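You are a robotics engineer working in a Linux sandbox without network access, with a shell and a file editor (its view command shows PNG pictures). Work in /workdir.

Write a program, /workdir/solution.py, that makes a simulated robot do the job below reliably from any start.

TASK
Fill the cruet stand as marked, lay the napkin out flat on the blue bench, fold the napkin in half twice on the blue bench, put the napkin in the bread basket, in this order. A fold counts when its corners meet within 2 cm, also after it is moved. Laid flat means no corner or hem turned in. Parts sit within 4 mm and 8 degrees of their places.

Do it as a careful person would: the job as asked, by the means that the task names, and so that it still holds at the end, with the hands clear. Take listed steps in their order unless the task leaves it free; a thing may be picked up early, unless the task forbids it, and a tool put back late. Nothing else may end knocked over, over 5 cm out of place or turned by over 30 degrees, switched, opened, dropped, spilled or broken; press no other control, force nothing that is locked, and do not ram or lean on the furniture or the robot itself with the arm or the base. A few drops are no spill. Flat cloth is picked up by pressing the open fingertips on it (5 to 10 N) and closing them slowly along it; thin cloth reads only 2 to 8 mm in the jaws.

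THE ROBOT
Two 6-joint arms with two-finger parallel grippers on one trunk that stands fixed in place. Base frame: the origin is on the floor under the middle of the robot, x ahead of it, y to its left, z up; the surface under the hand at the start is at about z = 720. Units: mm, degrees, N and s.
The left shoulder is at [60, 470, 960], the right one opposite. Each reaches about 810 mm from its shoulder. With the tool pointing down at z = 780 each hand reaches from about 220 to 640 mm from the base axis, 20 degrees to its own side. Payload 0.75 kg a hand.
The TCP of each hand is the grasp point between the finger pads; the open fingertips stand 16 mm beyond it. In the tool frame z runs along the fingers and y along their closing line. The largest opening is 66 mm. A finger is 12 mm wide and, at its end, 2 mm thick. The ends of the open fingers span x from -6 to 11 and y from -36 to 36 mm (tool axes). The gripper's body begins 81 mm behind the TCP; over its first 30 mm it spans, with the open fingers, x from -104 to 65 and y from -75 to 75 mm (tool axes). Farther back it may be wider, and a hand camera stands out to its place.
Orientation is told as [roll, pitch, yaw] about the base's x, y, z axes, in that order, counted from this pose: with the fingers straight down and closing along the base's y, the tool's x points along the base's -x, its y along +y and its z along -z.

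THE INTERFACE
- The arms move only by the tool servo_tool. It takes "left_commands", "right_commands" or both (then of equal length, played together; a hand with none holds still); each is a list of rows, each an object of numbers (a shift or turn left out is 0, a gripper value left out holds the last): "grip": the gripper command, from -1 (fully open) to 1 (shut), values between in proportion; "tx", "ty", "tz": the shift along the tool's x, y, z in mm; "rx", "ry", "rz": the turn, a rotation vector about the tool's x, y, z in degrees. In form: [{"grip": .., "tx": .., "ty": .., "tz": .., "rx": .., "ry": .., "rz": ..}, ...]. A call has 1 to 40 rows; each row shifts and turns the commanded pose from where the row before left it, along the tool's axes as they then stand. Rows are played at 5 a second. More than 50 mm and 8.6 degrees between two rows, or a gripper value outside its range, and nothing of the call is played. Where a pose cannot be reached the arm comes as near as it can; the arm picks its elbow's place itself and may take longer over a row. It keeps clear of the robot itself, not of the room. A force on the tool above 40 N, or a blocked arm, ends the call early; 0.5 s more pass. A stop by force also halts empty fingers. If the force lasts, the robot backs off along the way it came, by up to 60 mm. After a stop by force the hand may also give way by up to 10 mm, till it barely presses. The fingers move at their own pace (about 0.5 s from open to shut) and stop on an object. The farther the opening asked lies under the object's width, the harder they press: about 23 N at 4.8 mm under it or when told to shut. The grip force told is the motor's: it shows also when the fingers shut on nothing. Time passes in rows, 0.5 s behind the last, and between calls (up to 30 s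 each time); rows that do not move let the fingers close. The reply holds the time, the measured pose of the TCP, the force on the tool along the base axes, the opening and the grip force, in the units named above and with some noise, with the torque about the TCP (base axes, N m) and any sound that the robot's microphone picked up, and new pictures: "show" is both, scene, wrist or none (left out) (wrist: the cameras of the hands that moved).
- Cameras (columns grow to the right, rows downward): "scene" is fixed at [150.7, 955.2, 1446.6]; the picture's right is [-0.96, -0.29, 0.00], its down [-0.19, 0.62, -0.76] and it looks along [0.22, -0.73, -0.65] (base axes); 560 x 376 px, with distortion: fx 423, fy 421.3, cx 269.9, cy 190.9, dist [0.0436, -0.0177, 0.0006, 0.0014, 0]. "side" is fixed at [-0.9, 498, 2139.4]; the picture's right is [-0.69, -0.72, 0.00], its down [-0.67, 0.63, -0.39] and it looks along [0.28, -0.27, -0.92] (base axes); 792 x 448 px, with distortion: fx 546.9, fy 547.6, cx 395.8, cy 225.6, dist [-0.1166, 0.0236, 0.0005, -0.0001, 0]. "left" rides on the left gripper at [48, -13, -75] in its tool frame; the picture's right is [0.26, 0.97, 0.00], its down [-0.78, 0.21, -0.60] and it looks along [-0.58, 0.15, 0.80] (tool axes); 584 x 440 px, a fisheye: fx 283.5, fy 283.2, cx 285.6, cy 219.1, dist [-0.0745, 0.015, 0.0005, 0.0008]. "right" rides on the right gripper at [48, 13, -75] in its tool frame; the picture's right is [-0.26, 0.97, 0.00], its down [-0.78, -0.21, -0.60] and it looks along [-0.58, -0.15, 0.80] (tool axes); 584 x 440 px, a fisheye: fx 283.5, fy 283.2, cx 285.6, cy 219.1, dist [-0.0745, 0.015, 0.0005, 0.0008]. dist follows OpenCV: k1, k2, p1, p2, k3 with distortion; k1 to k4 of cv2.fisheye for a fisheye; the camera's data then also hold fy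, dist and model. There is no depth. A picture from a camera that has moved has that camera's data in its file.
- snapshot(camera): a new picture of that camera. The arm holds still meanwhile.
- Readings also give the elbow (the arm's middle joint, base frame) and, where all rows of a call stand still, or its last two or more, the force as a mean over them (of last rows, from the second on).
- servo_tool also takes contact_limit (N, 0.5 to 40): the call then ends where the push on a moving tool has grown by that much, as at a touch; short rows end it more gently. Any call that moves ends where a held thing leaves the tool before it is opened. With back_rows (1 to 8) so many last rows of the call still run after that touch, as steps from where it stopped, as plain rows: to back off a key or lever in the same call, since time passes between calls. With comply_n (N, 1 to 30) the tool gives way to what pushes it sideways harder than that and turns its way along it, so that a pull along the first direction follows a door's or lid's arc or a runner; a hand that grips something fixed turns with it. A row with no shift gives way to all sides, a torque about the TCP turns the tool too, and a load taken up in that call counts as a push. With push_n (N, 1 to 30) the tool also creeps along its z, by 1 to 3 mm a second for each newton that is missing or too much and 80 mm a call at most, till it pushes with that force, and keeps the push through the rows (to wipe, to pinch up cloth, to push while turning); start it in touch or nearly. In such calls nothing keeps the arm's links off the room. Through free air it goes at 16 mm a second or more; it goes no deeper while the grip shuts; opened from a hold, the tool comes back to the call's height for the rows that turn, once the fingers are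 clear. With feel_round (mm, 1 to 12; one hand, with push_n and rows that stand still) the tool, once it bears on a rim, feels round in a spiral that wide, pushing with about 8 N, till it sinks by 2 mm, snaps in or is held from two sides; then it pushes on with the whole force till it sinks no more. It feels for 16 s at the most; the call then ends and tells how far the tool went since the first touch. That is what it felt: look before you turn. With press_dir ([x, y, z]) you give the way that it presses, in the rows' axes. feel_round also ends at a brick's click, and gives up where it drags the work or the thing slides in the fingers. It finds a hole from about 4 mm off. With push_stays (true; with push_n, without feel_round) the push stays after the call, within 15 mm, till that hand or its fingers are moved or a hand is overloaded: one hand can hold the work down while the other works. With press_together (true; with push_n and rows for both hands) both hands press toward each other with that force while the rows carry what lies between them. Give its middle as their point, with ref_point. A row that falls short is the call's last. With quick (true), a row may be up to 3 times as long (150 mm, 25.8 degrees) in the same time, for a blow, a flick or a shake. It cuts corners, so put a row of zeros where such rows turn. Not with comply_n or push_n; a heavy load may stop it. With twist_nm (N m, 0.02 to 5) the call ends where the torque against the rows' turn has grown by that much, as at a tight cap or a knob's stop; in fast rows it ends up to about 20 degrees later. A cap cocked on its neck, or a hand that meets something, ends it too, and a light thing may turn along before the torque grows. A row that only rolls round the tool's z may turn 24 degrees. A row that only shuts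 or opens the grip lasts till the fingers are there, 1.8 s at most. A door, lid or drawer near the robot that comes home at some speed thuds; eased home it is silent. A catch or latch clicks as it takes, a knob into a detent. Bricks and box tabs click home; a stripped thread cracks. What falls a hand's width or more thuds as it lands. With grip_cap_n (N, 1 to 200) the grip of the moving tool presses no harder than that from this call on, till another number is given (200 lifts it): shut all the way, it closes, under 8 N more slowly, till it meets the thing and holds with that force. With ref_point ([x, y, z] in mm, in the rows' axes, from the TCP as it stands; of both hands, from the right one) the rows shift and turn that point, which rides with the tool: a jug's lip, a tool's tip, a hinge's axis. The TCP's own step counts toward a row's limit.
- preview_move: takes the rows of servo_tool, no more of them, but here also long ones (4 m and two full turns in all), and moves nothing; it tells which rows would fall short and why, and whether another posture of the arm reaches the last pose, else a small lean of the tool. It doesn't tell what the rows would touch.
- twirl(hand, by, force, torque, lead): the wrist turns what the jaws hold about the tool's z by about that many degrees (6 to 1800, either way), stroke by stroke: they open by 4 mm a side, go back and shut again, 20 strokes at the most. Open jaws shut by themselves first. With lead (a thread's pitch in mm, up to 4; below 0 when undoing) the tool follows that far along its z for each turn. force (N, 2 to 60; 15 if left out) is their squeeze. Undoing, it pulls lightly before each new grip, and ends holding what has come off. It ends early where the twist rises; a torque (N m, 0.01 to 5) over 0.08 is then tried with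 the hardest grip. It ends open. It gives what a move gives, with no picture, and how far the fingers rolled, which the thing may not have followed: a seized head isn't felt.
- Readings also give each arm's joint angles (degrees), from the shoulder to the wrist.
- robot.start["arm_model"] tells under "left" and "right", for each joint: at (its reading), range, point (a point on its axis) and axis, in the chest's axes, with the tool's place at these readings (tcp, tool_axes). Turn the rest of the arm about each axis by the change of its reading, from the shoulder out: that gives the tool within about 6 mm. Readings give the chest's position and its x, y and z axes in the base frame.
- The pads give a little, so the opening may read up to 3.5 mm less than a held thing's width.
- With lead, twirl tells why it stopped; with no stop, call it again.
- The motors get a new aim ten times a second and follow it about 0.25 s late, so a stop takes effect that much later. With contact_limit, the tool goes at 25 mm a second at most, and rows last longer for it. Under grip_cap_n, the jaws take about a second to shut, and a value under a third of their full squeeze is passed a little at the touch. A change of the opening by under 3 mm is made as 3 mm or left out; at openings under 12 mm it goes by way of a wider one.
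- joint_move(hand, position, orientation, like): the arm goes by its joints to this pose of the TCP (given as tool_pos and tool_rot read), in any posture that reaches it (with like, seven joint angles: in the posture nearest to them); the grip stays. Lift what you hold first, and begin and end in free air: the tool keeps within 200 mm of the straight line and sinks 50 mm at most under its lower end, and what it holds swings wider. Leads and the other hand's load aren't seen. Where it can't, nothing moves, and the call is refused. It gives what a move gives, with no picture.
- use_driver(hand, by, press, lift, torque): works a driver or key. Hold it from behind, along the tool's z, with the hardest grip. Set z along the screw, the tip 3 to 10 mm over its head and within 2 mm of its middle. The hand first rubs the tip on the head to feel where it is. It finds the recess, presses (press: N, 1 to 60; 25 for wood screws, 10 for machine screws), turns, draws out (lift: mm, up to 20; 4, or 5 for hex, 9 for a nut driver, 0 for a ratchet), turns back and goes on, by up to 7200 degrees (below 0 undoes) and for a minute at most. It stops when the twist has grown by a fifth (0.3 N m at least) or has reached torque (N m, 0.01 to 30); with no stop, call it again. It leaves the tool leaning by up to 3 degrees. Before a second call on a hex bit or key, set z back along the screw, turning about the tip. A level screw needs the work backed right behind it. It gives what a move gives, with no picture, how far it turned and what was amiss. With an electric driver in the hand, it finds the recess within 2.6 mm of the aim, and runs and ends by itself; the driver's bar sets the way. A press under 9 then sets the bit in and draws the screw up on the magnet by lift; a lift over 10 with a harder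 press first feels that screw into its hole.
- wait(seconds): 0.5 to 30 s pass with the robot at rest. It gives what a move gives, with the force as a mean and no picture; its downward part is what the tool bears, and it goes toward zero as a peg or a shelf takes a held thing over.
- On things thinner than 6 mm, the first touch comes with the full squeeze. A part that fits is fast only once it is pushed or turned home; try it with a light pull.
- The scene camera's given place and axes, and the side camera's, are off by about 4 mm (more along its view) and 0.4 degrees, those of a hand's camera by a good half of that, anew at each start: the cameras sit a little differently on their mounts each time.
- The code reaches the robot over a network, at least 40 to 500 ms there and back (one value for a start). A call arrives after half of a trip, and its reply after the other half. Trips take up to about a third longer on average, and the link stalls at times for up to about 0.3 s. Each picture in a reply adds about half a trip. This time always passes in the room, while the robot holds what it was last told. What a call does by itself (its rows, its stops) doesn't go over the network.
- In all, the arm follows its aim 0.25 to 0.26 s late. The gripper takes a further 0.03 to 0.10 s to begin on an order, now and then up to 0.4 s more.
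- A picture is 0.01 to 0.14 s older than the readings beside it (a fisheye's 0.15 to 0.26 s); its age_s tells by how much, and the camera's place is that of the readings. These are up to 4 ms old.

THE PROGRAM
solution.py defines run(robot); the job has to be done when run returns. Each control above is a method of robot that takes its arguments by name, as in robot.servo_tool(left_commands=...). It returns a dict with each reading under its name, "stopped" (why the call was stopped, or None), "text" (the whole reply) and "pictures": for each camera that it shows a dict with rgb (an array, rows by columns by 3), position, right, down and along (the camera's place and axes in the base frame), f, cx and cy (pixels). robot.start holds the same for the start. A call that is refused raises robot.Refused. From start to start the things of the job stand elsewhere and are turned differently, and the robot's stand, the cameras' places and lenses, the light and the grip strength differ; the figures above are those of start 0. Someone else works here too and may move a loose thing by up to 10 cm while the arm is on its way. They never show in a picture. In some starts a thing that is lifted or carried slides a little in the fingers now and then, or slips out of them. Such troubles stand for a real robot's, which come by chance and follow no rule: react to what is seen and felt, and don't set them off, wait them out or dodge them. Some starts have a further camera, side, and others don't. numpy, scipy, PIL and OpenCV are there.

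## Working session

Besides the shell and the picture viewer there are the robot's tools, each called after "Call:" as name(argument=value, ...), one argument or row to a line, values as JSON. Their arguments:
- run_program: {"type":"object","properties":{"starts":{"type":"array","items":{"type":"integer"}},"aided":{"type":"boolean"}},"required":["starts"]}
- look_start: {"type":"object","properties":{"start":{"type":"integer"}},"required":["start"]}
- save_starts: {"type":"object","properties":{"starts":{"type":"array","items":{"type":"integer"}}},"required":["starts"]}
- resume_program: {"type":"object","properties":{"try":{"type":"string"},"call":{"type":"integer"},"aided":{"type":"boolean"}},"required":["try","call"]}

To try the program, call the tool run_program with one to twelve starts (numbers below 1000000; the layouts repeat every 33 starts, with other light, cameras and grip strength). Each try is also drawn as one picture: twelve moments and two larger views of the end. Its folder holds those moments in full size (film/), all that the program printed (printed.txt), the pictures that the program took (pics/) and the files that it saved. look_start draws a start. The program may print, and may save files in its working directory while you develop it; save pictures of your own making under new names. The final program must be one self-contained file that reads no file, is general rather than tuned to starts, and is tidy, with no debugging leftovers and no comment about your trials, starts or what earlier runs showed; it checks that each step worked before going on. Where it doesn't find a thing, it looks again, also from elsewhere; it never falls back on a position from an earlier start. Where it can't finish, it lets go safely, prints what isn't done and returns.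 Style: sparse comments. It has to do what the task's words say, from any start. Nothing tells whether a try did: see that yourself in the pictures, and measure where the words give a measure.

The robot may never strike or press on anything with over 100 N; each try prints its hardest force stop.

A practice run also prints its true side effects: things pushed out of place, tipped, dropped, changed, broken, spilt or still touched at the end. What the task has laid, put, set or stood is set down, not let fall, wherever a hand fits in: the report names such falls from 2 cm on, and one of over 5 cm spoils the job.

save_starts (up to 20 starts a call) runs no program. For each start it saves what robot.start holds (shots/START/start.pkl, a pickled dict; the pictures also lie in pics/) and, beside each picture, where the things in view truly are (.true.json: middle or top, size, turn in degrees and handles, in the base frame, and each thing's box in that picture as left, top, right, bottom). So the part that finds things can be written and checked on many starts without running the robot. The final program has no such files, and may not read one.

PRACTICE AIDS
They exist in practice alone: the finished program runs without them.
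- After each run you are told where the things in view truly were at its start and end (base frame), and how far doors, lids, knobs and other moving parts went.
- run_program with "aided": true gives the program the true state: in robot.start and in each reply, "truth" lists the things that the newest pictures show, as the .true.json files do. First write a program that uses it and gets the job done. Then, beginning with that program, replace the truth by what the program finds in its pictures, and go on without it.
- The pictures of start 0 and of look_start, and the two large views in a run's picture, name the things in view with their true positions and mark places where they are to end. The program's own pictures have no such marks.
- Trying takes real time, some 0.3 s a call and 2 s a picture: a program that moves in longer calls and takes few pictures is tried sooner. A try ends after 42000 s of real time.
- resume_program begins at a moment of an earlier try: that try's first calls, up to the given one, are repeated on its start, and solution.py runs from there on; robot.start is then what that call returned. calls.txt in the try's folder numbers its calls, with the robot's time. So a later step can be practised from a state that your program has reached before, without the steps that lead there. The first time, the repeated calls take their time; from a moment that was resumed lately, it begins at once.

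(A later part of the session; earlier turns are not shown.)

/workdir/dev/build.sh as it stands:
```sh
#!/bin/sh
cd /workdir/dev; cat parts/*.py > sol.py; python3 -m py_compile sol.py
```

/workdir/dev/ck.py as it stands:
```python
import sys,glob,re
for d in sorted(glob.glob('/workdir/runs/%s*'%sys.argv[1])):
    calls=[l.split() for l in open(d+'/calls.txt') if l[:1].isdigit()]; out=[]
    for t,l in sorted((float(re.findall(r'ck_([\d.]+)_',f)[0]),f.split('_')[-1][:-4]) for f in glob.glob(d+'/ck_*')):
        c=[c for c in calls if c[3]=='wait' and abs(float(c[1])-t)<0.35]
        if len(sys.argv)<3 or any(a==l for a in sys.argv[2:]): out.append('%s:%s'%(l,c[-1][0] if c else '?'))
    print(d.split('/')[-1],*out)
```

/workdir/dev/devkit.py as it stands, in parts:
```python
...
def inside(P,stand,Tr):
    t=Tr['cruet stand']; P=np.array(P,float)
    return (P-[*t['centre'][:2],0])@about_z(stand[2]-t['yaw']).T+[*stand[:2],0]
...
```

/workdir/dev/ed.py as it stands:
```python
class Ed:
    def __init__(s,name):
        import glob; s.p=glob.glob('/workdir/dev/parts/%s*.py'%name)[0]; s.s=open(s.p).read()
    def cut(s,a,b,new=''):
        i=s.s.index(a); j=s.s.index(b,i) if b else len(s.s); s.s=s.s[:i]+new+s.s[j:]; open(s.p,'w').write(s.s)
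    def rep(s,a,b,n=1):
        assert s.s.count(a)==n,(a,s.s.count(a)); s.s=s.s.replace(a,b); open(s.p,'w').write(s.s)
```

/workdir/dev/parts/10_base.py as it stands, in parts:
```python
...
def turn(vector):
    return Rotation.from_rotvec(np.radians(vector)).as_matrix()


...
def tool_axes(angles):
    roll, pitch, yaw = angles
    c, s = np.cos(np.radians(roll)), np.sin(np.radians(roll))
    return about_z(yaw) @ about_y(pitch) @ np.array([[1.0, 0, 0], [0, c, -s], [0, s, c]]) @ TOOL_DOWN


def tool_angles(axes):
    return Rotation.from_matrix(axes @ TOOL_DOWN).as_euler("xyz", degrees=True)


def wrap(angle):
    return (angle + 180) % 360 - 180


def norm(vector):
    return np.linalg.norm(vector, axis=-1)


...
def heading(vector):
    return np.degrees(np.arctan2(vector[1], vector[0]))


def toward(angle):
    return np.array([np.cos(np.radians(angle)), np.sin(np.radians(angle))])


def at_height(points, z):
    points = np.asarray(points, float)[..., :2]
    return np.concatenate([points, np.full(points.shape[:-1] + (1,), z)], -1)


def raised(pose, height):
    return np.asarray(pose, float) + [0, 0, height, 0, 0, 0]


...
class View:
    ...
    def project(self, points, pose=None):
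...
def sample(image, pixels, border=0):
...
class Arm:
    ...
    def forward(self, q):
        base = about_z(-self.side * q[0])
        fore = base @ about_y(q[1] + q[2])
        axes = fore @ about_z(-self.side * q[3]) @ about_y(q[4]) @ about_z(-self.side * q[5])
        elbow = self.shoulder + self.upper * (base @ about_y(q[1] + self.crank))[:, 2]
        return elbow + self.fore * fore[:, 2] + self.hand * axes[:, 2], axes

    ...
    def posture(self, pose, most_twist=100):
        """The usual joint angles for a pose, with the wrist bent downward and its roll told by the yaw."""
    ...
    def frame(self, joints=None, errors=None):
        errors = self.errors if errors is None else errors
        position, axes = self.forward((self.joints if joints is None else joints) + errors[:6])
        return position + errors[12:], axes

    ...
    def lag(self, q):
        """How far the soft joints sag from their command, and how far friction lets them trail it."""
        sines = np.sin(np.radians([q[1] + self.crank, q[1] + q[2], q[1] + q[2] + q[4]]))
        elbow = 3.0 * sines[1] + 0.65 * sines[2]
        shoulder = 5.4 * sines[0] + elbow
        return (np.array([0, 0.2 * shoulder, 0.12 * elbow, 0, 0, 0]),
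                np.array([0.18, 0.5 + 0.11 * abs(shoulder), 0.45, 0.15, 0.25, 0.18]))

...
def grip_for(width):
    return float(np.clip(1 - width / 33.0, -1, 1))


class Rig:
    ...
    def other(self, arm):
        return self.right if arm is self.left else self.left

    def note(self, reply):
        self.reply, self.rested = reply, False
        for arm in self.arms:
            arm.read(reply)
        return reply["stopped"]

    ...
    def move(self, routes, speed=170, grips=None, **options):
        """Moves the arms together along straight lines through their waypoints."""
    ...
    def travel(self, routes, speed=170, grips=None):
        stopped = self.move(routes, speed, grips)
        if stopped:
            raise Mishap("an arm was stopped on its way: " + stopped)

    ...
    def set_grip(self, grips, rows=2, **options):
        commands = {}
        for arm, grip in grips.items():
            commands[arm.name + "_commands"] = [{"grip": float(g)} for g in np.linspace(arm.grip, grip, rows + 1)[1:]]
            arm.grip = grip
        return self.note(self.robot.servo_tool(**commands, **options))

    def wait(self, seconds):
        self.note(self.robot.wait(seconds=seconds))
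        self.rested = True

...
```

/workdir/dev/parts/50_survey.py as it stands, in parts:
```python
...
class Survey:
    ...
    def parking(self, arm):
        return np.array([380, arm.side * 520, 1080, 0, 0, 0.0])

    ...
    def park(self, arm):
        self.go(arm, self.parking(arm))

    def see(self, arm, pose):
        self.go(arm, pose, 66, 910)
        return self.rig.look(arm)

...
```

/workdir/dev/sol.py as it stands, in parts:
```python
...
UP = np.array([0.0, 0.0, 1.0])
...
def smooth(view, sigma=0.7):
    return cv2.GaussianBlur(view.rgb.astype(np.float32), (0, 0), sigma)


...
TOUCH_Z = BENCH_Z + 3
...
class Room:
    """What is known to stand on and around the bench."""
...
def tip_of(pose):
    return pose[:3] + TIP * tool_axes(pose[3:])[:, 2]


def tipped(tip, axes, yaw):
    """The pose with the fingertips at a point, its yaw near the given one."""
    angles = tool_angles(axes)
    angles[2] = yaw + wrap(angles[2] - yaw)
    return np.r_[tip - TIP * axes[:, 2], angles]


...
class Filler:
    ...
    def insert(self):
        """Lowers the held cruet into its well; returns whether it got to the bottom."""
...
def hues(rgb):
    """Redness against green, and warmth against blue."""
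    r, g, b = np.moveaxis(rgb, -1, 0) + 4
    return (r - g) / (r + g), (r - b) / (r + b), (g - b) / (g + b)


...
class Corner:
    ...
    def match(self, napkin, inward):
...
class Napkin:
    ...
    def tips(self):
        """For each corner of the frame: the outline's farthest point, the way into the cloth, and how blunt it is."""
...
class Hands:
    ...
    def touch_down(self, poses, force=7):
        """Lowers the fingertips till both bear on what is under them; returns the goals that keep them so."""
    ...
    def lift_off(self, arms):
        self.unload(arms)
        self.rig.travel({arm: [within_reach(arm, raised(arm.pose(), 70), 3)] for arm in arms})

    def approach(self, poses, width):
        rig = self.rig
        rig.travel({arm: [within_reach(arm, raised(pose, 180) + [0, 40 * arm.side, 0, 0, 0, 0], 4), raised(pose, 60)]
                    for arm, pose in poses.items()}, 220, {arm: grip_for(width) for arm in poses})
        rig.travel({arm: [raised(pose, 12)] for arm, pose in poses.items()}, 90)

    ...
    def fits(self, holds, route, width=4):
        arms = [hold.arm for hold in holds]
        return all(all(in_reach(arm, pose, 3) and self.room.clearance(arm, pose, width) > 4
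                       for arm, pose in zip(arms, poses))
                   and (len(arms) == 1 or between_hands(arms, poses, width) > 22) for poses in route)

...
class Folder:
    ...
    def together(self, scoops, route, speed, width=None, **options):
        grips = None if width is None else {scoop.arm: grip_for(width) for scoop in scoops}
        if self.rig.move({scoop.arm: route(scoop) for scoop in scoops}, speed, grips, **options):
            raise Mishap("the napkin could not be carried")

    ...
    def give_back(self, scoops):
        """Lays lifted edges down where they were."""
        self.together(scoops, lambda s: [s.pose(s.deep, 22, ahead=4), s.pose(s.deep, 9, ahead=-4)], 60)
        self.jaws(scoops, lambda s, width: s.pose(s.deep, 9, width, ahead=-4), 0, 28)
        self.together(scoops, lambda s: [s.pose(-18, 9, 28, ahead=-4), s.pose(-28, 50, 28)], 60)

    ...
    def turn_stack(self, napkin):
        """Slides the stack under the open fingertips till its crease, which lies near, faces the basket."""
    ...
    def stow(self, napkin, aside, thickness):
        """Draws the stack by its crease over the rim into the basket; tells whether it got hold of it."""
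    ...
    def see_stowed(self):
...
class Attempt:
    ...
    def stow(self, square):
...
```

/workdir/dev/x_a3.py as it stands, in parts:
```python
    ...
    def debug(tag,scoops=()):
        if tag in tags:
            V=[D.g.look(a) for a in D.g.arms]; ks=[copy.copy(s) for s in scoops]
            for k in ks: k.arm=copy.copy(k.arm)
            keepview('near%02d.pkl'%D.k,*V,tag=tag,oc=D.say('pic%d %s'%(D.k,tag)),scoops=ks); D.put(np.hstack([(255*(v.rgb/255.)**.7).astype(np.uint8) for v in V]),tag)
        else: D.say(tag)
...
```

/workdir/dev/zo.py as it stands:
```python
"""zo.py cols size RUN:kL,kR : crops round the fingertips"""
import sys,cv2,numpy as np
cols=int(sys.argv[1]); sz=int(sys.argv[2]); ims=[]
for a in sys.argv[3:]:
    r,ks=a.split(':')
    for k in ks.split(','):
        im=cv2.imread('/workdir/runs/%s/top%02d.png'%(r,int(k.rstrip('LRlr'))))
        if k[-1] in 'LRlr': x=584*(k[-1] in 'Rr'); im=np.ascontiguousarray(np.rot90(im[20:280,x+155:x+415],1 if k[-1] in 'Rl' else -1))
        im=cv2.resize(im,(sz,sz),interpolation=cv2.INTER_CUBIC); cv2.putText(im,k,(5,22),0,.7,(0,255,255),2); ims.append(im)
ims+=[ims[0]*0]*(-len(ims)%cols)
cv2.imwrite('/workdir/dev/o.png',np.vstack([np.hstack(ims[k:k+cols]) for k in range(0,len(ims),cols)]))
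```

```bash
cd /workdir/dev; python3 ck.py 151_start70 | head -40; sed -n '/^class Dev/,$p' devkit.py | cut -c1-200; cat x_a3.py | head -20
```

```text
151_start70 look.0:272 look.1:294 look.2:318 look.3:356 look.4:369 look.5:400 look.6:435 look.7:447 look.10:488 look.11:503 look.12:518 look.13:533 look.14:566 look.15:579 look.16:593 look.17:609 look.18:639 look.19:655 look.20:667 look.25:724 look.26:738 look.28:778 look.29:792 look.30:805 look.31:821 look.35:870 fold1.40:926 look.43:946 look.44:968 look.45:1002 look.46:1030 look.47:1046 look.48:1059 look.49:1072 look.50:1086 look.51:1116 look.52:1129 look.53:1143 look.54:1158 look.55:1190 look.57:1228 look.58:1245 look.59:1259 look.63:1305
class Dev:
    """builds the job's objects, fresh or from the checkpoint that matches robot.start"""
    def __init__(s,robot,old=None):
        s.J=J=Job(robot); s.g=g=J.rig; watch(g); s.S=J.survey; s.room=s.S.room; s.M,s.F,s.H,s.K=J.mover,J.filler,J.hands,J.folder; s.K.debug=s.scooping; s.limit=99
        s.k=0; s.log=[]; s.label='start'; s.ref=None; s.F.debug=lambda *a:None; s.H.debug=s.debug; s.pics=(); s.aided='truth' in robot.start
        t=robot.start['time_s']
        if old:
            d=pickle.load(open('/workdir/runs/%s/state.pkl'%old,'rb')); s.restore(dict(arms=d['rig']['arms'],cal=d['cal'],room=d['room'],ref=(d['room'].stand,d['T0']),shifts=(np.zeros(2),np.zeros(2)),
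        elif t>1:
            for f in sorted(glob.glob('/workdir/runs/*/ck_%.1f_*.pkl'%t)):
                d=pickle.load(open(f,'rb'))
                if np.abs(d['arms'][0].joints-g.left.joints).max()+np.abs(d['arms'][1].joints-g.right.joints).max()<0.5: s.restore(d); break
            else: raise SystemExit('no checkpoint')
    def restore(s,d):
        C=s.S.calibration; C.places=d['cal'].places; C.sightings=d['cal'].sightings
        for a,b in zip(s.g.arms,d['arms']): a.__dict__.update(b.__dict__)
        for sg,_ in C.sightings: sg.view.arm=getattr(s.g,sg.view.arm.name)
        by={c.name:c for c in CRUETS}; r=d['room']
        s.room.ledge,s.room.basket,s.room.loose,s.room.seated=r.ledge,r.basket,{by[c.name]:f for c,f in r.loose.items()},[by[c.name] for c in r.seated]
        s.M.stand_shift,s.M.basket_shift=d['shifts']; s.ref=d['ref']; s.label=d['label']; s.g.wait(0.5)
    def ck(s,label):
        s.g.wait(0.5); s.label=label
        for sg,_ in s.S.calibration.sightings: sg.view.rgb=sg.view.rgb[:1,:1]; sg.view.__dict__.pop('tones',None)
        save('ck_%.1f_%s.pkl'%(s.g.reply['time_s'],label),dict(arms=s.g.arms,cal=s.S.calibration,room=s.room,ref=s.ref,shifts=(s.M.stand_shift,s.M.basket_shift),label=label))
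    def mark(s):
        if s.aided: s.ref=(s.room.stand.copy(),tru(s.g))
    def true(s,reply=None):
        if not s.aided: return None
        t=T(reply or {}).get('napkin')
        for c in s.g.fixed+['left','right']:
            t=t or T(s.g.robot.snapshot(camera=c)).get('napkin')
        s.t=t
        return inside(t['own_corners'],*s.ref) if t else None
    def say(s,tag,reply=None):
        oc=s.true(reply)
        if oc is not None: print('%4d'%s.g.reply['time_s'],tag,(oc-[0,0,720]).round().astype(int).tolist(),s.t['lies_open'],'top',int(s.t['top_z']-720),'shear %.1f %d %d'%shear(oc) if s.t['lies_open']
        return oc
    def put(s,im,tag=''):
        im=np.ascontiguousarray(im); cv2.putText(im,'%d %s'%(s.k,tag),(40,34),0,.8,(255,255,0),2); png('top%02d.png'%s.k,im); s.k+=1
    def debug(s,tag,N=None,marks=()):
        if N is not None:
            oc=s.say('pic%d %s'%(s.k,tag)); c=np.array([430,0]) if tag[0]=='l' else N.middle.round(); h=260 if tag[0]=='l' else 195 if tag=='fold1' else 130; s.put(cv2.resize(draw(N,oc,c-h,c+h,marks,v
            vs=[copy.copy(v) for v in N.views]
            for v in vs: v.__dict__.pop('tones',None); v.arm=copy.copy(v.arm)
            save('look%02d.pkl'%(s.k-1),dict(views=vs,oc=oc,room=s.room,t=getattr(s,'t',None))); s.ck('%s.%d'%(tag,s.k-1))
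            print("   seen %.3f" % (N.area / SIDE ** 2), N.sides.round(), "%.1f" % N.shear if N.area > 0.85 * SIDE ** 2 else "", N.tip_gaps.round(), np.round(N.dents), [int(t[2]) for t in N.tips], N.e
            s.limit-=1
            if s.limit<=0 and tag=='look': raise Unfinished('dev limit')
        elif tag in s.pics:
            s.say(tag); p=tip_of(s.g.right.pose()); p[2]=(p[2]+720)/2
            for c in s.cams:
                v=s.g.look(c); r=int(200*v.focal[0]/norm(p-v.position)); m=np.clip(v.project(p),r,np.array(v.rgb.shape[1::-1])-r).astype(int)
                s.put(cv2.resize(v.rgb[m[1]-r:m[1]+r,m[0]-r:m[0]+r],(520,520),interpolation=cv2.INTER_CUBIC),tag)
        elif tag in s.says: s.say(tag)
    says=(); zooms=False; cams=('scene',)
    def scooping(s,tag,scoops=()):
        for c in scoops if s.zooms else ():
            v=s.g.look(c.arm); w=copy.copy(v); w.arm=copy.copy(v.arm); k=copy.copy(c); k.arm=w.arm; save('scoop%02d.pkl'%s.k,(tag,w,k)); r=130 if tag=='tunnel' else 150; m=np.clip(v.project(c.point(45
            s.put(cv2.resize(np.rot90(v.rgb[m[1]-r:m[1]+r,m[0]-r:m[0]+r],2 if tag=='tunnel' else -c.arm.side),(520,520),interpolation=cv2.INTER_CUBIC),tag)
        s.debug(tag)
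def previews(g):
    """tells when the robot's own preview objects to a two-hand call"""
    robot=g.robot
    class R:
        def __getattr__(s,k): return getattr(robot,k)
        def servo_tool(s,**k):
            rows={n:v for n,v in k.items() if n.endswith('_commands')}
            if len(rows)==2:
                t=robot.preview_move(**rows)['text']
                if 'short' in t: print('PREVIEW',len(rows['left_commands']),t[:420].replace('\n',' '))
            t0=g.reply['time_s']; r=robot.servo_tool(**k); x=WHY_(r)
            if x: print('TEXT',r['time_s'],x)
            return r
    g.robot=R()
def WHY_(r): return ' / '.join(l for l in r['text'].split('\n') if not l.startswith(('left_','right_','time_s','chest','left joints allow','right joints allow','truth')))[:300]

def keepview(name,*views,**more):
    vs=[copy.copy(v) for v in views]
    for v in vs: v.__dict__.pop('tones',None); v.arm=copy.copy(v.arm)
    save(name,dict(views=vs,**more))
def whole(robot,limit=24,zooms=True,setup=None):
    import traceback
    D=Dev(robot); g,S,M,F,H,K,J=D.g,D.S,D.M,D.F,D.H,D.K,D.J; D.zooms=zooms; D.limit=limit
    if setup: setup(D)
    with quiet():
        try:
            if D.label=='start':
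                V=S.begin(); D.mark(); keepview('empty.pkl',*V[-5:-4],room=D.room); D.ck('begun')
                try: F.fill(V)
                finally:
                    if D.aided: print('SEATED',seated(g))
                D.ck('filled')
            if D.label=='begun': F.fill([]); print('SEATED',seated(g)); D.ck('filled')
            if D.label=='filled':
                keepview('full.pkl',S.find_stand(),room=D.room); J.clear_bench(); D.mark(); D.ck('room')
            if D.label.startswith('fold'):
                N=H.see(D.label[:5])
                if D.label.startswith('fold1') and K.fold_over(N): N=H.see('fold2')
                if N.is_square() and J.stow(N)[1]: print('DONE',g.reply['time_s']); return
            J.do_napkin(); print('DONE',g.reply['time_s'])
        except Exception: traceback.print_exc(file=sys.stdout)
        finally:
            if D.putback:
                try: J.finish(); print('FINISHED',g.reply['time_s'])
                except Exception: traceback.print_exc(file=sys.stdout)
Dev.putback=True
import sys
def loadv(f,ref,width=66):
    """a picture of the run's pics folder as a View; ref = any View of that arm"""
    import json
    p=json.load(open(f[:-4]+'.json')); p['rgb']=np.ascontiguousarray(cv2.imread(f)[...,::-1]); v=View(p); a=copy.copy(ref.arm)
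    p0,r0=ref.told_tool; R=v.told[1]@(r0.T@ref.told[1]).T; P=v.told[0]-R@r0.T@(ref.told[0]-p0)
    ang=tool_angles(R); e=a.errors; a.errors=e*0; q=a.posture(np.r_[P,ang])[0]; a.errors=e; a.joints=q; a.width=width
    return View(p,a)
from x_a2 import *
def hooks(D,tags=('arched','slid','clamped','lifted','over','laid')):
    def debug(tag,scoops=()):
        if tag in tags:
            V=[D.g.look(a) for a in D.g.arms]; ks=[copy.copy(s) for s in scoops]
            for k in ks: k.arm=copy.copy(k.arm)
            keepview('near%02d.pkl'%D.k,*V,tag=tag,oc=D.say('pic%d %s'%(D.k,tag)),scoops=ks); D.put(np.hstack([(255*(v.rgb/255.)**.7).astype(np.uint8) for v in V]),tag)
        else: D.say(tag)
    D.K.debug=debug
def second(robot,stow=False):
    D=Dev(robot); hooks(D); N=D.H.see('fold1'); ok=D.K.fold_over(N); N=D.H.see('fold2' if ok else 'fold1')
    if ok and stow: print(D.J.stow(N)[1])
```

```bash
cd /workdir/dev; cp parts_149/10_base.py parts_149/40_things.py parts_149/50_survey.py parts/; cat > e2.py <<'EOF'
from ed import Ed
e=Ed('40')
e.rep('''        blue = values[(values[:, 2] - values[:, 0] > 0.2) & (values[:, 1] > 4)]
''','''        values = values[values[:, 1] > 4]
        blueness = values[:, 2] - values[:, 0]
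        blue = values[blueness > np.clip(np.percentile(np.r_[blueness, 1], 75) - 0.08, 0, 0.2)]
''')
e=Ed('75')
e.rep('''        under = np.mean(hues(sample(smooth(view, 1), view.project(points)))[1] > 0)
''','''        warm = hues(sample(smooth(view, 1), view.project(points)))[1]
        under = np.mean(warm > np.clip(np.percentile(warm, 10) + 0.1, 0, 0.1))
''')
e.cut('    def turn_stack(self','    def stow(self','''    def turn_stack(self, middle, inward):
        """Slides the stack under the open fingertips so that its crease comes to face the basket."""
        hands, arm, basket = self.hands, self.rig.right, self.room.basket
        spin = wrap(basket[2] + 90 - inward)
        holds = [hold for _, hold in hands.holds(arm, middle, inward - 45, 66, tilts=2)]
        hold = min(holds, key=lambda hold: abs(hold.yaw + spin - 135) - abs(hold.pitch))
        shift = basket[:2] + 355 * toward(basket[2] + 90) - middle
        route = np.array([hold.pose(middle + share * shift, 2, share * spin, (1 - share) * hold.pitch)
                          for share in np.linspace(0, 1, int(abs(spin) / 15) + 2)])
        hands.approach({arm: raised(route[0], 18)}, 66)
        self.rig.settle([arm], 2, 2)
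        for pose, after in zip(route, route[1:]):
            self.rig.move({arm: [hands.touch_down({arm: pose}, 7)[arm] + after - pose]}, 40, pressing=True)
        hands.lift_off([arm])

    def face_basket(self, napkin):
        """Turns the stack, whose crease lies near, till that faces the basket."""
        wanted, expected = self.room.basket[2] + 90, 0
        for _ in range(3):
            _, left, right, _ = napkin.upright
            inward = expected + wrap(4 * (heading(left - right) - expected)) / 4
            print("facing", inward)
            if abs(inward - wanted) < 14:
                break
            self.turn_stack(napkin.middle, inward)
            napkin, expected = self.hands.see("turned"), (inward + 2 * wanted) / 3
        return napkin

''')
e.rep('''            self.give_back([crease])
            return False
''','''            self.give_back([crease])
            self.together([crease], lambda s: [s.pose(-28, 150, 28, slope=80)], 160)
            return False
''')
e=Ed('80')
e.rep('''        self.folder.turn_stack(square)
        for aside, thickness in ((0, 2.15), (12, 2.15), (-12, 2.05), (6, 1.7), (-6, 1.7)):
            square = self.hands.see("turned")
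''','''        square = self.folder.face_basket(square)
        for aside, thickness in ((0, 2.15), (12, 2.15), (-12, 2.05), (6, 1.7), (-6, 1.7)):
''')
e.rep('''                break
        square = self.folder.see_stowed()
''','''                break
            square = self.hands.see("turned")
        square = self.folder.see_stowed()
''')
e=Ed('10')
e.rep('''    def settle(self, arms''','''    def unwind(self, arm, pose):
        """Takes an arm to a pose by its joints, if its wrist has flipped out of the usual posture."""
        if np.abs(arm.joints - arm.posture(arm.pose())[0]).max() < 60 and abs(arm.joints[3]) < 120:
            return
        print("UNWIND", arm.name, arm.joints, arm.pose())
        self.move({arm: [raised(arm.goal, max(0, 930 - arm.goal[2]))]})
        joints = arm.posture(pose)[0]
        position, axes = arm.forward(joints)
        self.note(self.robot.joint_move(hand=arm.name, position=position.tolist(),
                                        orientation=tool_angles(axes).tolist(), like=np.insert(joints, 2, 0).tolist()))
        arm.command, arm.goal = arm.joints - arm.lag(arm.joints)[0], arm.pose()

    def settle(self, arms''')
e=Ed('70')
e.rep('''            if arm not in holding:
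''','''            if arm not in holding:
                rig.unwind(arm, self.survey.parking(arm))
''')
e.rep('''    def undo(self, tip):''','''    def uncurl(self, corner, inward, far=150, low=4, hinge=15):
        """Takes a tip that stands up by its faces and bends it the other way, against the cloth behind it."""
        point = corner + hinge * inward
        options = [entry for arm in self.rig.arms for entry in self.holds(arm, point, heading(inward), 40, tilts=3)]
        for _, hold in sorted(options, key=lambda entry: entry[0]):
            arm, at = hold.arm, lambda *steps: [hold.pose(point + by * inward, height) for by, height in steps]
            route = at((20, 40), (far - 60, 70), (far, 45), (far, low))
            if self.fits([hold], np.array(route)[:, None]):
                print("uncurl", corner.round(), arm.name, hold.pitch)
                self.survey.park(self.rig.other(arm))
                self.approach({arm: hold.pose(point, 14)}, hold.width)
                self.rig.travel({arm: at((0, 3))}, 60)
                self.rig.settle([arm], 1, 3)
                self.rig.set_grip({arm: 1}, 5)
                print("width", arm.width, tip_of(arm.pose()))
                self.debug("pinched")
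                self.rig.move({arm: route}, 80, pressing=True)
                self.debug("start")
                self.rig.travel({arm: route[-2::-1] + at((-12, 16))}, 80)
                self.debug("laid")
                self.rig.set_grip({arm: grip_for(hold.width)}, 3)
                self.lift_off([arm])
                return True
        return False

    def undo(self, tip):''')
EOF
python3 e2.py; bash build.sh; grep -n "^def raised\|^def tool_angles" -A5 parts/*.py; cat > x_w.py <<'EOF'
from x_a3 import *
Room.doubtful={}
def unc(robot,k,trials):
    D=Dev(robot); H=D.H; D.says=('pinched','start','laid')
    N=H.see('look')
    for kw in trials:
        oc=inside(D.t['own_corners'],*D.ref); i=np.argmin(norm(N.frame-oc[k,:2]))
        print(H.uncurl(N.frame[i],N.tips[i][1],**kw))
        N=H.see('look')
EOF
cat > ../solution.py <<'EOF'
import sys; sys.path.insert(0,'/workdir/dev')
from x_w import *
def run(robot): unc(robot,1,[{}])
EOF
```

```text
parts/10_base.py:54:def tool_angles(axes):
parts/10_base.py-55-    return Rotation.from_matrix(axes @ TOOL_DOWN).as_euler("xyz", degrees=True)
parts/10_base.py-56-
parts/10_base.py-57-
parts/10_base.py-58-def wrap(angle):
parts/10_base.py-59-    return (angle + 180) % 360 - 180
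--
parts/10_base.py:84:def raised(pose, height):
parts/10_base.py-85-    return np.asarray(pose, float) + [0, 0, height, 0, 0, 0]
parts/10_base.py-86-
parts/10_base.py-87-
parts/10_base.py-88-# ---------------------------------------------------------------- cameras
parts/10_base.py-89-
```

Call:
resume_program(
  try="151_start70",
  call=447,
  aided=true,
)

```text
start 70: the program ran to its end; ended at 745 s after 28 calls; force stops 0; side effects: cs basket was pushed out of place; picture: runs/152_start70/film.png
truly, at the start (base frame, mm): cruet stand middle [237.0, 367.0, 798.0], turned -85.0 degrees; oil flask middle [366.0, 542.0, 783.0], turned 110.0 degrees; vinegar flask middle [378.0, 361.0, 783.0], turned -29.0 degrees; salt shaker middle [564.0, 302.0, 752.0], turned 33.0 degrees; pepper shaker middle [470.0, 243.0, 752.0], turned -29.0 degrees; toothpick pot middle [292.0, 541.0, 753.0], turned 101.0 degrees; napkin middle [311.0, 103.0, 739.0], its own corners [[248.0, 105.0, 726.0], [345.0, 12.0, 722.0], [302.0, 175.0, 754.0], [263.0, 211.0, 721.0]], 19% lying open; blue bench top [390.0, 60.0, 720.0], turned -90.0 degrees; bread basket top [305.0, -260.0, 726.0], turned -90.0 degrees; bread basket middle [305.0, -260.0, 735.0], turned -90.0 degrees
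truly, at the end (base frame, mm): cruet stand middle [302.0, 366.0, 798.0], turned -85.0 degrees; oil flask middle [326.0, 412.0, 791.0], turned 73.0 degrees; vinegar flask middle [333.0, 325.0, 791.0], turned 149.0 degrees; salt shaker middle [260.0, 420.0, 760.0], turned -32.0 degrees; pepper shaker middle [270.0, 308.0, 760.0], turned 12.0 degrees; toothpick pot middle [266.0, 364.0, 761.0], turned 157.0 degrees; napkin middle [408.0, 51.0, 721.0], its own corners [[562.0, 230.0, 721.0], [238.0, 203.0, 730.0], [256.0, -126.0, 721.0], [584.0, -98.0, 721.0]], 98% lying open; blue bench top [390.0, 60.0, 720.0], turned -90.0 degrees; bread basket top [387.0, -375.0, 726.0], turned -90.0 degrees; bread basket middle [387.0, -375.0, 735.0], turned -90.0 degrees
 700 pic0 look [[576, 221, 1], [272, 181, 17], [268, -135, 1], [599, -107, 1]] 0.97 top 17 shear -4.2 319 322
   seen 1.004 [330. 335. 328. 332.] 1.0 [ 6.  3.  5. 13.] [11.  5.] [19, 13, 14, 13] 
uncurl [245. 192.] left 6
width 1.6 [259.7 179.6 727.7]
 722 pinched [[576, 221, 1], [263, 184, 21], [268, -135, 1], [599, -107, 1]] 0.98 top 21 shear -3.1 324 324
 726 start [[576, 221, 1], [374, 92, 18], [269, -135, 1], [599, -107, 1]] 0.88 top 18 shear -24.8 277 280
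 731 laid [[566, 228, 1], [250, 196, 31], [258, -127, 1], [588, -100, 1]] 0.98 top 31 shear -2.5 324 326
True
 741 pic1 look [[566, 228, 1], [242, 202, 10], [258, -127, 1], [587, -100, 1]] 0.98 top 10 shear -1.3 327 329
   seen 1.010 [338. 331. 325. 333.] 1.0 [4. 2. 5. 5.] [20.  8.] [19, 14, 14, 18]
```

```bash
cd /workdir/dev; cat > e3.py <<'EOF'
from ed import Ed
e=Ed('70')
e.cut('    def uncurl(self','    def undo(self','''    def uncurl(self, corner, inward, leans=(28, 14, 0)):
        """Takes a tip that stands up by its faces and bends it the other way, against the cloth behind it."""
        point = corner + HINGE * inward
        options = [entry for arm in self.rig.arms for entry in self.holds(arm, point, heading(inward), 40, tilts=3)]
        for lean, (_, hold) in itertools.product(leans, sorted(options, key=lambda entry: entry[0])):
            arm, at = hold.arm, lambda *steps: [hold.pose(point + by * inward, height) for by, height in steps]
            axes = turn(lean * np.cross(np.r_[inward, 0], UP)) @ tool_axes([0, hold.pitch, hold.yaw])
            route = at((20, 40), (90, 70), (150, 45))
            route.append(tipped(at_height(point + 150 * inward, TOUCH_Z + 4), axes, hold.yaw))
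            if self.fits([hold], np.array(route)[:, None]):
                print("uncurl", corner.round(), arm.name, hold.pitch, lean)
                self.survey.park(self.rig.other(arm))
                self.approach({arm: hold.pose(point, 14)}, hold.width)
                self.rig.travel({arm: at((0, 3))}, 60)
                self.rig.settle([arm], 1, 3)
                self.rig.set_grip({arm: 1}, 5)
                print("width", arm.width, tip_of(arm.pose()))
                self.debug("pinched")
                if arm.width > 0.3:
                    self.rig.move({arm: route}, 80, pressing=True)
                    self.debug("start")
                    self.rig.travel({arm: route[-2::-1] + at((-12, 16))}, 80)
                    self.debug("laid")
                self.rig.set_grip({arm: grip_for(hold.width)}, 3)
                self.lift_off([arm])
                return True
        return False

''')
e.rep("DRIFT = 4.0","HINGE = 15.0  # how far inside its corner a curled tip stands\nDRIFT = 4.0")
EOF
python3 e3.py; bash build.sh; grep -n "^TOUCH_Z\|^BENCH_Z\|TOUCH_Z =" parts/*.py; cat > ../solution.py <<'EOF'
import sys; sys.path.insert(0,'/workdir/dev')
from x_w import *
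def run(robot): unc(robot,1,[{},{}])
EOF
```

```text
parts/10_base.py:14:BENCH_Z = 720.0
parts/30_room.py:6:TOUCH_Z = BENCH_Z + 3
```

Call:
resume_program(
  try="151_start70",
  call=447,
  aided=true,
)

```text
start 70: the program ran to its end; ended at 746 s after 34 calls; force stops 0; side effects: cs basket was pushed out of place; picture: runs/153_start70/film.png
truly, at the start (base frame, mm): cruet stand middle [237.0, 367.0, 798.0], turned -85.0 degrees; oil flask middle [366.0, 542.0, 783.0], turned 110.0 degrees; vinegar flask middle [378.0, 361.0, 783.0], turned -29.0 degrees; salt shaker middle [564.0, 302.0, 752.0], turned 33.0 degrees; pepper shaker middle [470.0, 243.0, 752.0], turned -29.0 degrees; toothpick pot middle [292.0, 541.0, 753.0], turned 101.0 degrees; napkin middle [311.0, 103.0, 739.0], its own corners [[248.0, 105.0, 726.0], [345.0, 12.0, 722.0], [302.0, 175.0, 754.0], [263.0, 211.0, 721.0]], 19% lying open; blue bench top [390.0, 60.0, 720.0], turned -90.0 degrees; bread basket top [305.0, -260.0, 726.0], turned -90.0 degrees; bread basket middle [305.0, -260.0, 735.0], turned -90.0 degrees
truly, at the end (base frame, mm): cruet stand middle [302.0, 366.0, 798.0], turned -85.0 degrees; oil flask middle [326.0, 412.0, 791.0], turned 73.0 degrees; vinegar flask middle [333.0, 325.0, 791.0], turned 149.0 degrees; salt shaker middle [260.0, 420.0, 760.0], turned -32.0 degrees; pepper shaker middle [270.0, 308.0, 760.0], turned 12.0 degrees; toothpick pot middle [266.0, 364.0, 761.0], turned 157.0 degrees; napkin middle [407.0, 49.0, 721.0], its own corners [[557.0, 233.0, 721.0], [231.0, 196.0, 728.0], [261.0, -132.0, 721.0], [588.0, -95.0, 721.0]], 98% lying open; blue bench top [390.0, 60.0, 720.0], turned -90.0 degrees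; bread basket top [387.0, -375.0, 726.0], turned -90.0 degrees; bread basket middle [387.0, -375.0, 735.0], turned -90.0 degrees
 700 pic0 look [[576, 221, 1], [272, 181, 17], [268, -135, 1], [599, -107, 1]] 0.97 top 17 shear -4.2 319 322
   seen 1.001 [330. 334. 327. 331.] 1.0 [ 6.  2.  4. 13.] [12.  5.] [17, 12, 15, 13] 
uncurl [245. 192.] left -18 28
width 1.6 [258.5 181.2 727.4]
 717 pinched [[575, 221, 1], [259, 183, 18], [268, -135, 1], [599, -107, 1]] 0.98 top 18 shear -2.7 325 324
 722 start [[575, 221, 1], [367, 90, 15], [269, -135, 1], [599, -107, 1]] 0.88 top 18 shear -24.0 280 279
 727 laid [[561, 230, 1], [248, 190, 29], [264, -133, 1], [592, -98, 1]] 0.98 top 29 shear -2.5 322 326
True
 737 pic1 look [[561, 231, 1], [235, 195, 8], [263, -133, 1], [591, -97, 1]] 0.98 top 8 shear -1.2 329 329
   seen 1.013 [338. 335. 323. 332.] 0.9 [4. 2. 5. 5.] [16.  4.] [17, 12, 14, 21] 
False
 743 pic2 look [[561, 231, 1], [235, 195, 8], [263, -133, 1], [591, -97, 1]] 0.98 top 8 shear -1.2 329 329
   seen 1.011 [339. 333. 323. 333.] 1.1 [4. 2. 5. 5.] [19.  5.] [18, 14, 16, 18]
```

```bash
cd /workdir/dev; python3 zo.py 3 560 153_start70:0,1 151_start70:5,46,50,52
```

```text
(no output)
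```

View /workdir/dev/o.png

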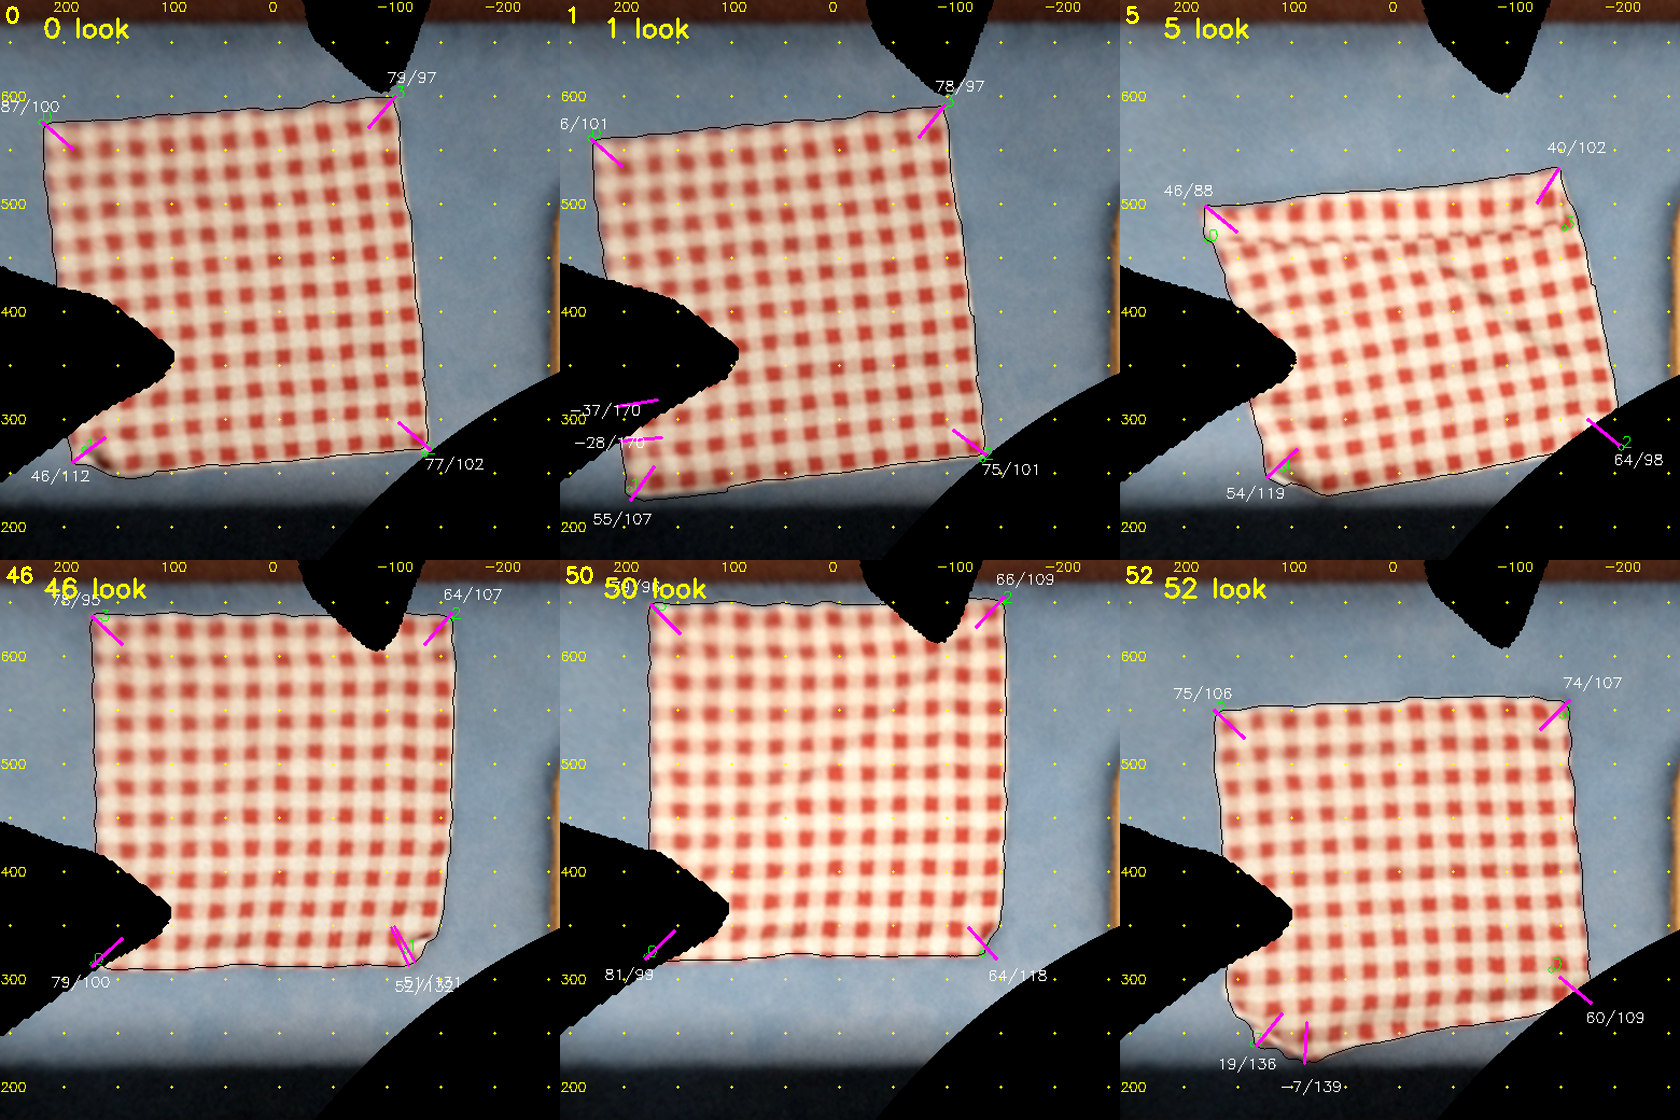

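```bash
cd /workdir/dev; cat > e4.py <<'EOF'
from ed import Ed
e=Ed('70')
e.rep('''                    self.debug("start")
                    self.rig.travel({arm: route[-2::-1] + at((-12, 16))}, 80)
''','''                    self.rig.wait(8)
                    self.debug("start")
                    self.rig.travel({arm: route[-2::-1] + at((4, 24))}, 80)
''')
EOF
python3 e4.py; bash build.sh; cat > ../solution.py <<'EOF'
import sys; sys.path.insert(0,'/workdir/dev')
from x_w import *
def run(robot): unc(robot,1,[{},{}])
EOF
cat > k39.py <<'EOF'
import sys,glob,re,ast,numpy as np
R=[]
for f in sorted(sum((glob.glob('/workdir/runs/%s_*/out.txt'%r) for r in sys.argv[1:]),[])):
    for l in open(f):
        m=re.match(r' *(\d+) pic(\d+) (look) (\[\[.*?\]\]) ([\d.]+)',l)
        if m: oc=np.array(ast.literal_eval(m[4]),float)
        m=re.match(r'curl \[(.*?)\] (\S+)',l)
        if m:
            p=np.array(m[1].split(),float); k=np.linalg.norm(oc[:,:2]-p,axis=1).argmin(); d=np.linalg.norm(oc[k]-oc[[k-1,(k+1)%4]],axis=1)
            R.append((int(oc[k,2]),int(330-d.max()),float(m[2])))
import itertools
for z,g in itertools.groupby(sorted(R),lambda r:r[0]): print(z,' '.join('%.0f%s'%(c,'(-%d)'%s if s>6 else '') for _,s,c in g))
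EOF
python3 k39.py 147 151
```

```text
1 -4 1 5 2 0 4 -2 -1 1 1 3 7 0 1 1 2 3 -3 2 1 3 0
2 1 2 3 1 1 1 3 6 2 8 14(-8)
3 1 1 5 5
4 8 6 5 4 1(-8)
5 4 5
6 10 2 5 12(-9)
7 7
9 12 7 8 5(-8)
10 9 10 6
11 14
12 20(-13)
13 9
17 18 17(-7) 18(-8) 15(-13)
19 12 15(-8)
```

Call:
resume_program(
  try="151_start70",
  call=447,
  aided=true,
)

```text
start 70: the program ran to its end; ended at 776 s after 46 calls; force stops 0; side effects: cs basket was pushed out of place; picture: runs/154_start70/film.png
truly, at the start (base frame, mm): cruet stand middle [237.0, 367.0, 798.0], turned -85.0 degrees; oil flask middle [366.0, 542.0, 783.0], turned 110.0 degrees; vinegar flask middle [378.0, 361.0, 783.0], turned -29.0 degrees; salt shaker middle [564.0, 302.0, 752.0], turned 33.0 degrees; pepper shaker middle [470.0, 243.0, 752.0], turned -29.0 degrees; toothpick pot middle [292.0, 541.0, 753.0], turned 101.0 degrees; napkin middle [311.0, 103.0, 739.0], its own corners [[248.0, 105.0, 726.0], [345.0, 12.0, 722.0], [302.0, 175.0, 754.0], [263.0, 211.0, 721.0]], 19% lying open; blue bench top [390.0, 60.0, 720.0], turned -90.0 degrees; bread basket top [305.0, -260.0, 726.0], turned -90.0 degrees; bread basket middle [305.0, -260.0, 735.0], turned -90.0 degrees
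truly, at the end (base frame, mm): cruet stand middle [302.0, 366.0, 798.0], turned -85.0 degrees; oil flask middle [326.0, 412.0, 791.0], turned 73.0 degrees; vinegar flask middle [333.0, 325.0, 791.0], turned 149.0 degrees; salt shaker middle [260.0, 420.0, 760.0], turned -32.0 degrees; pepper shaker middle [270.0, 308.0, 760.0], turned 12.0 degrees; toothpick pot middle [266.0, 364.0, 761.0], turned 157.0 degrees; napkin middle [417.0, 43.0, 721.0], its own corners [[569.0, 224.0, 721.0], [244.0, 189.0, 724.0], [267.0, -134.0, 721.0], [596.0, -105.0, 721.0]], 97% lying open; blue bench top [390.0, 60.0, 720.0], turned -90.0 degrees; bread basket top [387.0, -375.0, 726.0], turned -90.0 degrees; bread basket middle [387.0, -375.0, 735.0], turned -90.0 degrees
 700 pic0 look [[576, 221, 1], [272, 181, 17], [268, -135, 1], [599, -107, 1]] 0.97 top 17 shear -4.2 319 322
   seen 1.001 [330. 334. 327. 331.] 1.0 [ 6.  2.  4. 13.] [12.  5.] [17, 12, 15, 13] 
uncurl [245. 192.] left -18 28
width 1.6 [258.5 181.2 727.4]
 717 pinched [[575, 221, 1], [259, 183, 18], [268, -135, 1], [599, -107, 1]] 0.98 top 18 shear -2.7 325 324
 731 start [[575, 221, 1], [365, 91, 14], [269, -135, 1], [599, -107, 1]] 0.88 top 18 shear -23.6 281 279
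 735 laid [[573, 222, 1], [261, 181, 37], [269, -135, 1], [598, -107, 1]] 0.97 top 37 shear -3.0 322 323
True
 746 pic1 look [[573, 222, 1], [246, 189, 5], [269, -135, 1], [598, -107, 1]] 0.98 top 8 shear -0.9 330 328
   seen 1.011 [335. 334. 325. 334.] 1.0 [5. 3. 5. 4.] [13.  4.] [19, 14, 15, 16] 
uncurl [238. 190.] left -18 28
width 0.0 [248.9 181.9 725.6]
 762 pinched [[573, 222, 1], [248, 188, 4], [269, -135, 1], [598, -107, 1]] 0.97 top 8 shear -1.2 329 327
True
 772 pic2 look [[573, 222, 1], [248, 188, 4], [269, -135, 1], [598, -107, 1]] 0.97 top 8 shear -1.2 329 327
   seen 1.006 [334. 332. 324. 334.] 0.9 [4. 2. 5. 6.] [12.  4.] [16, 12, 14, 17]
```

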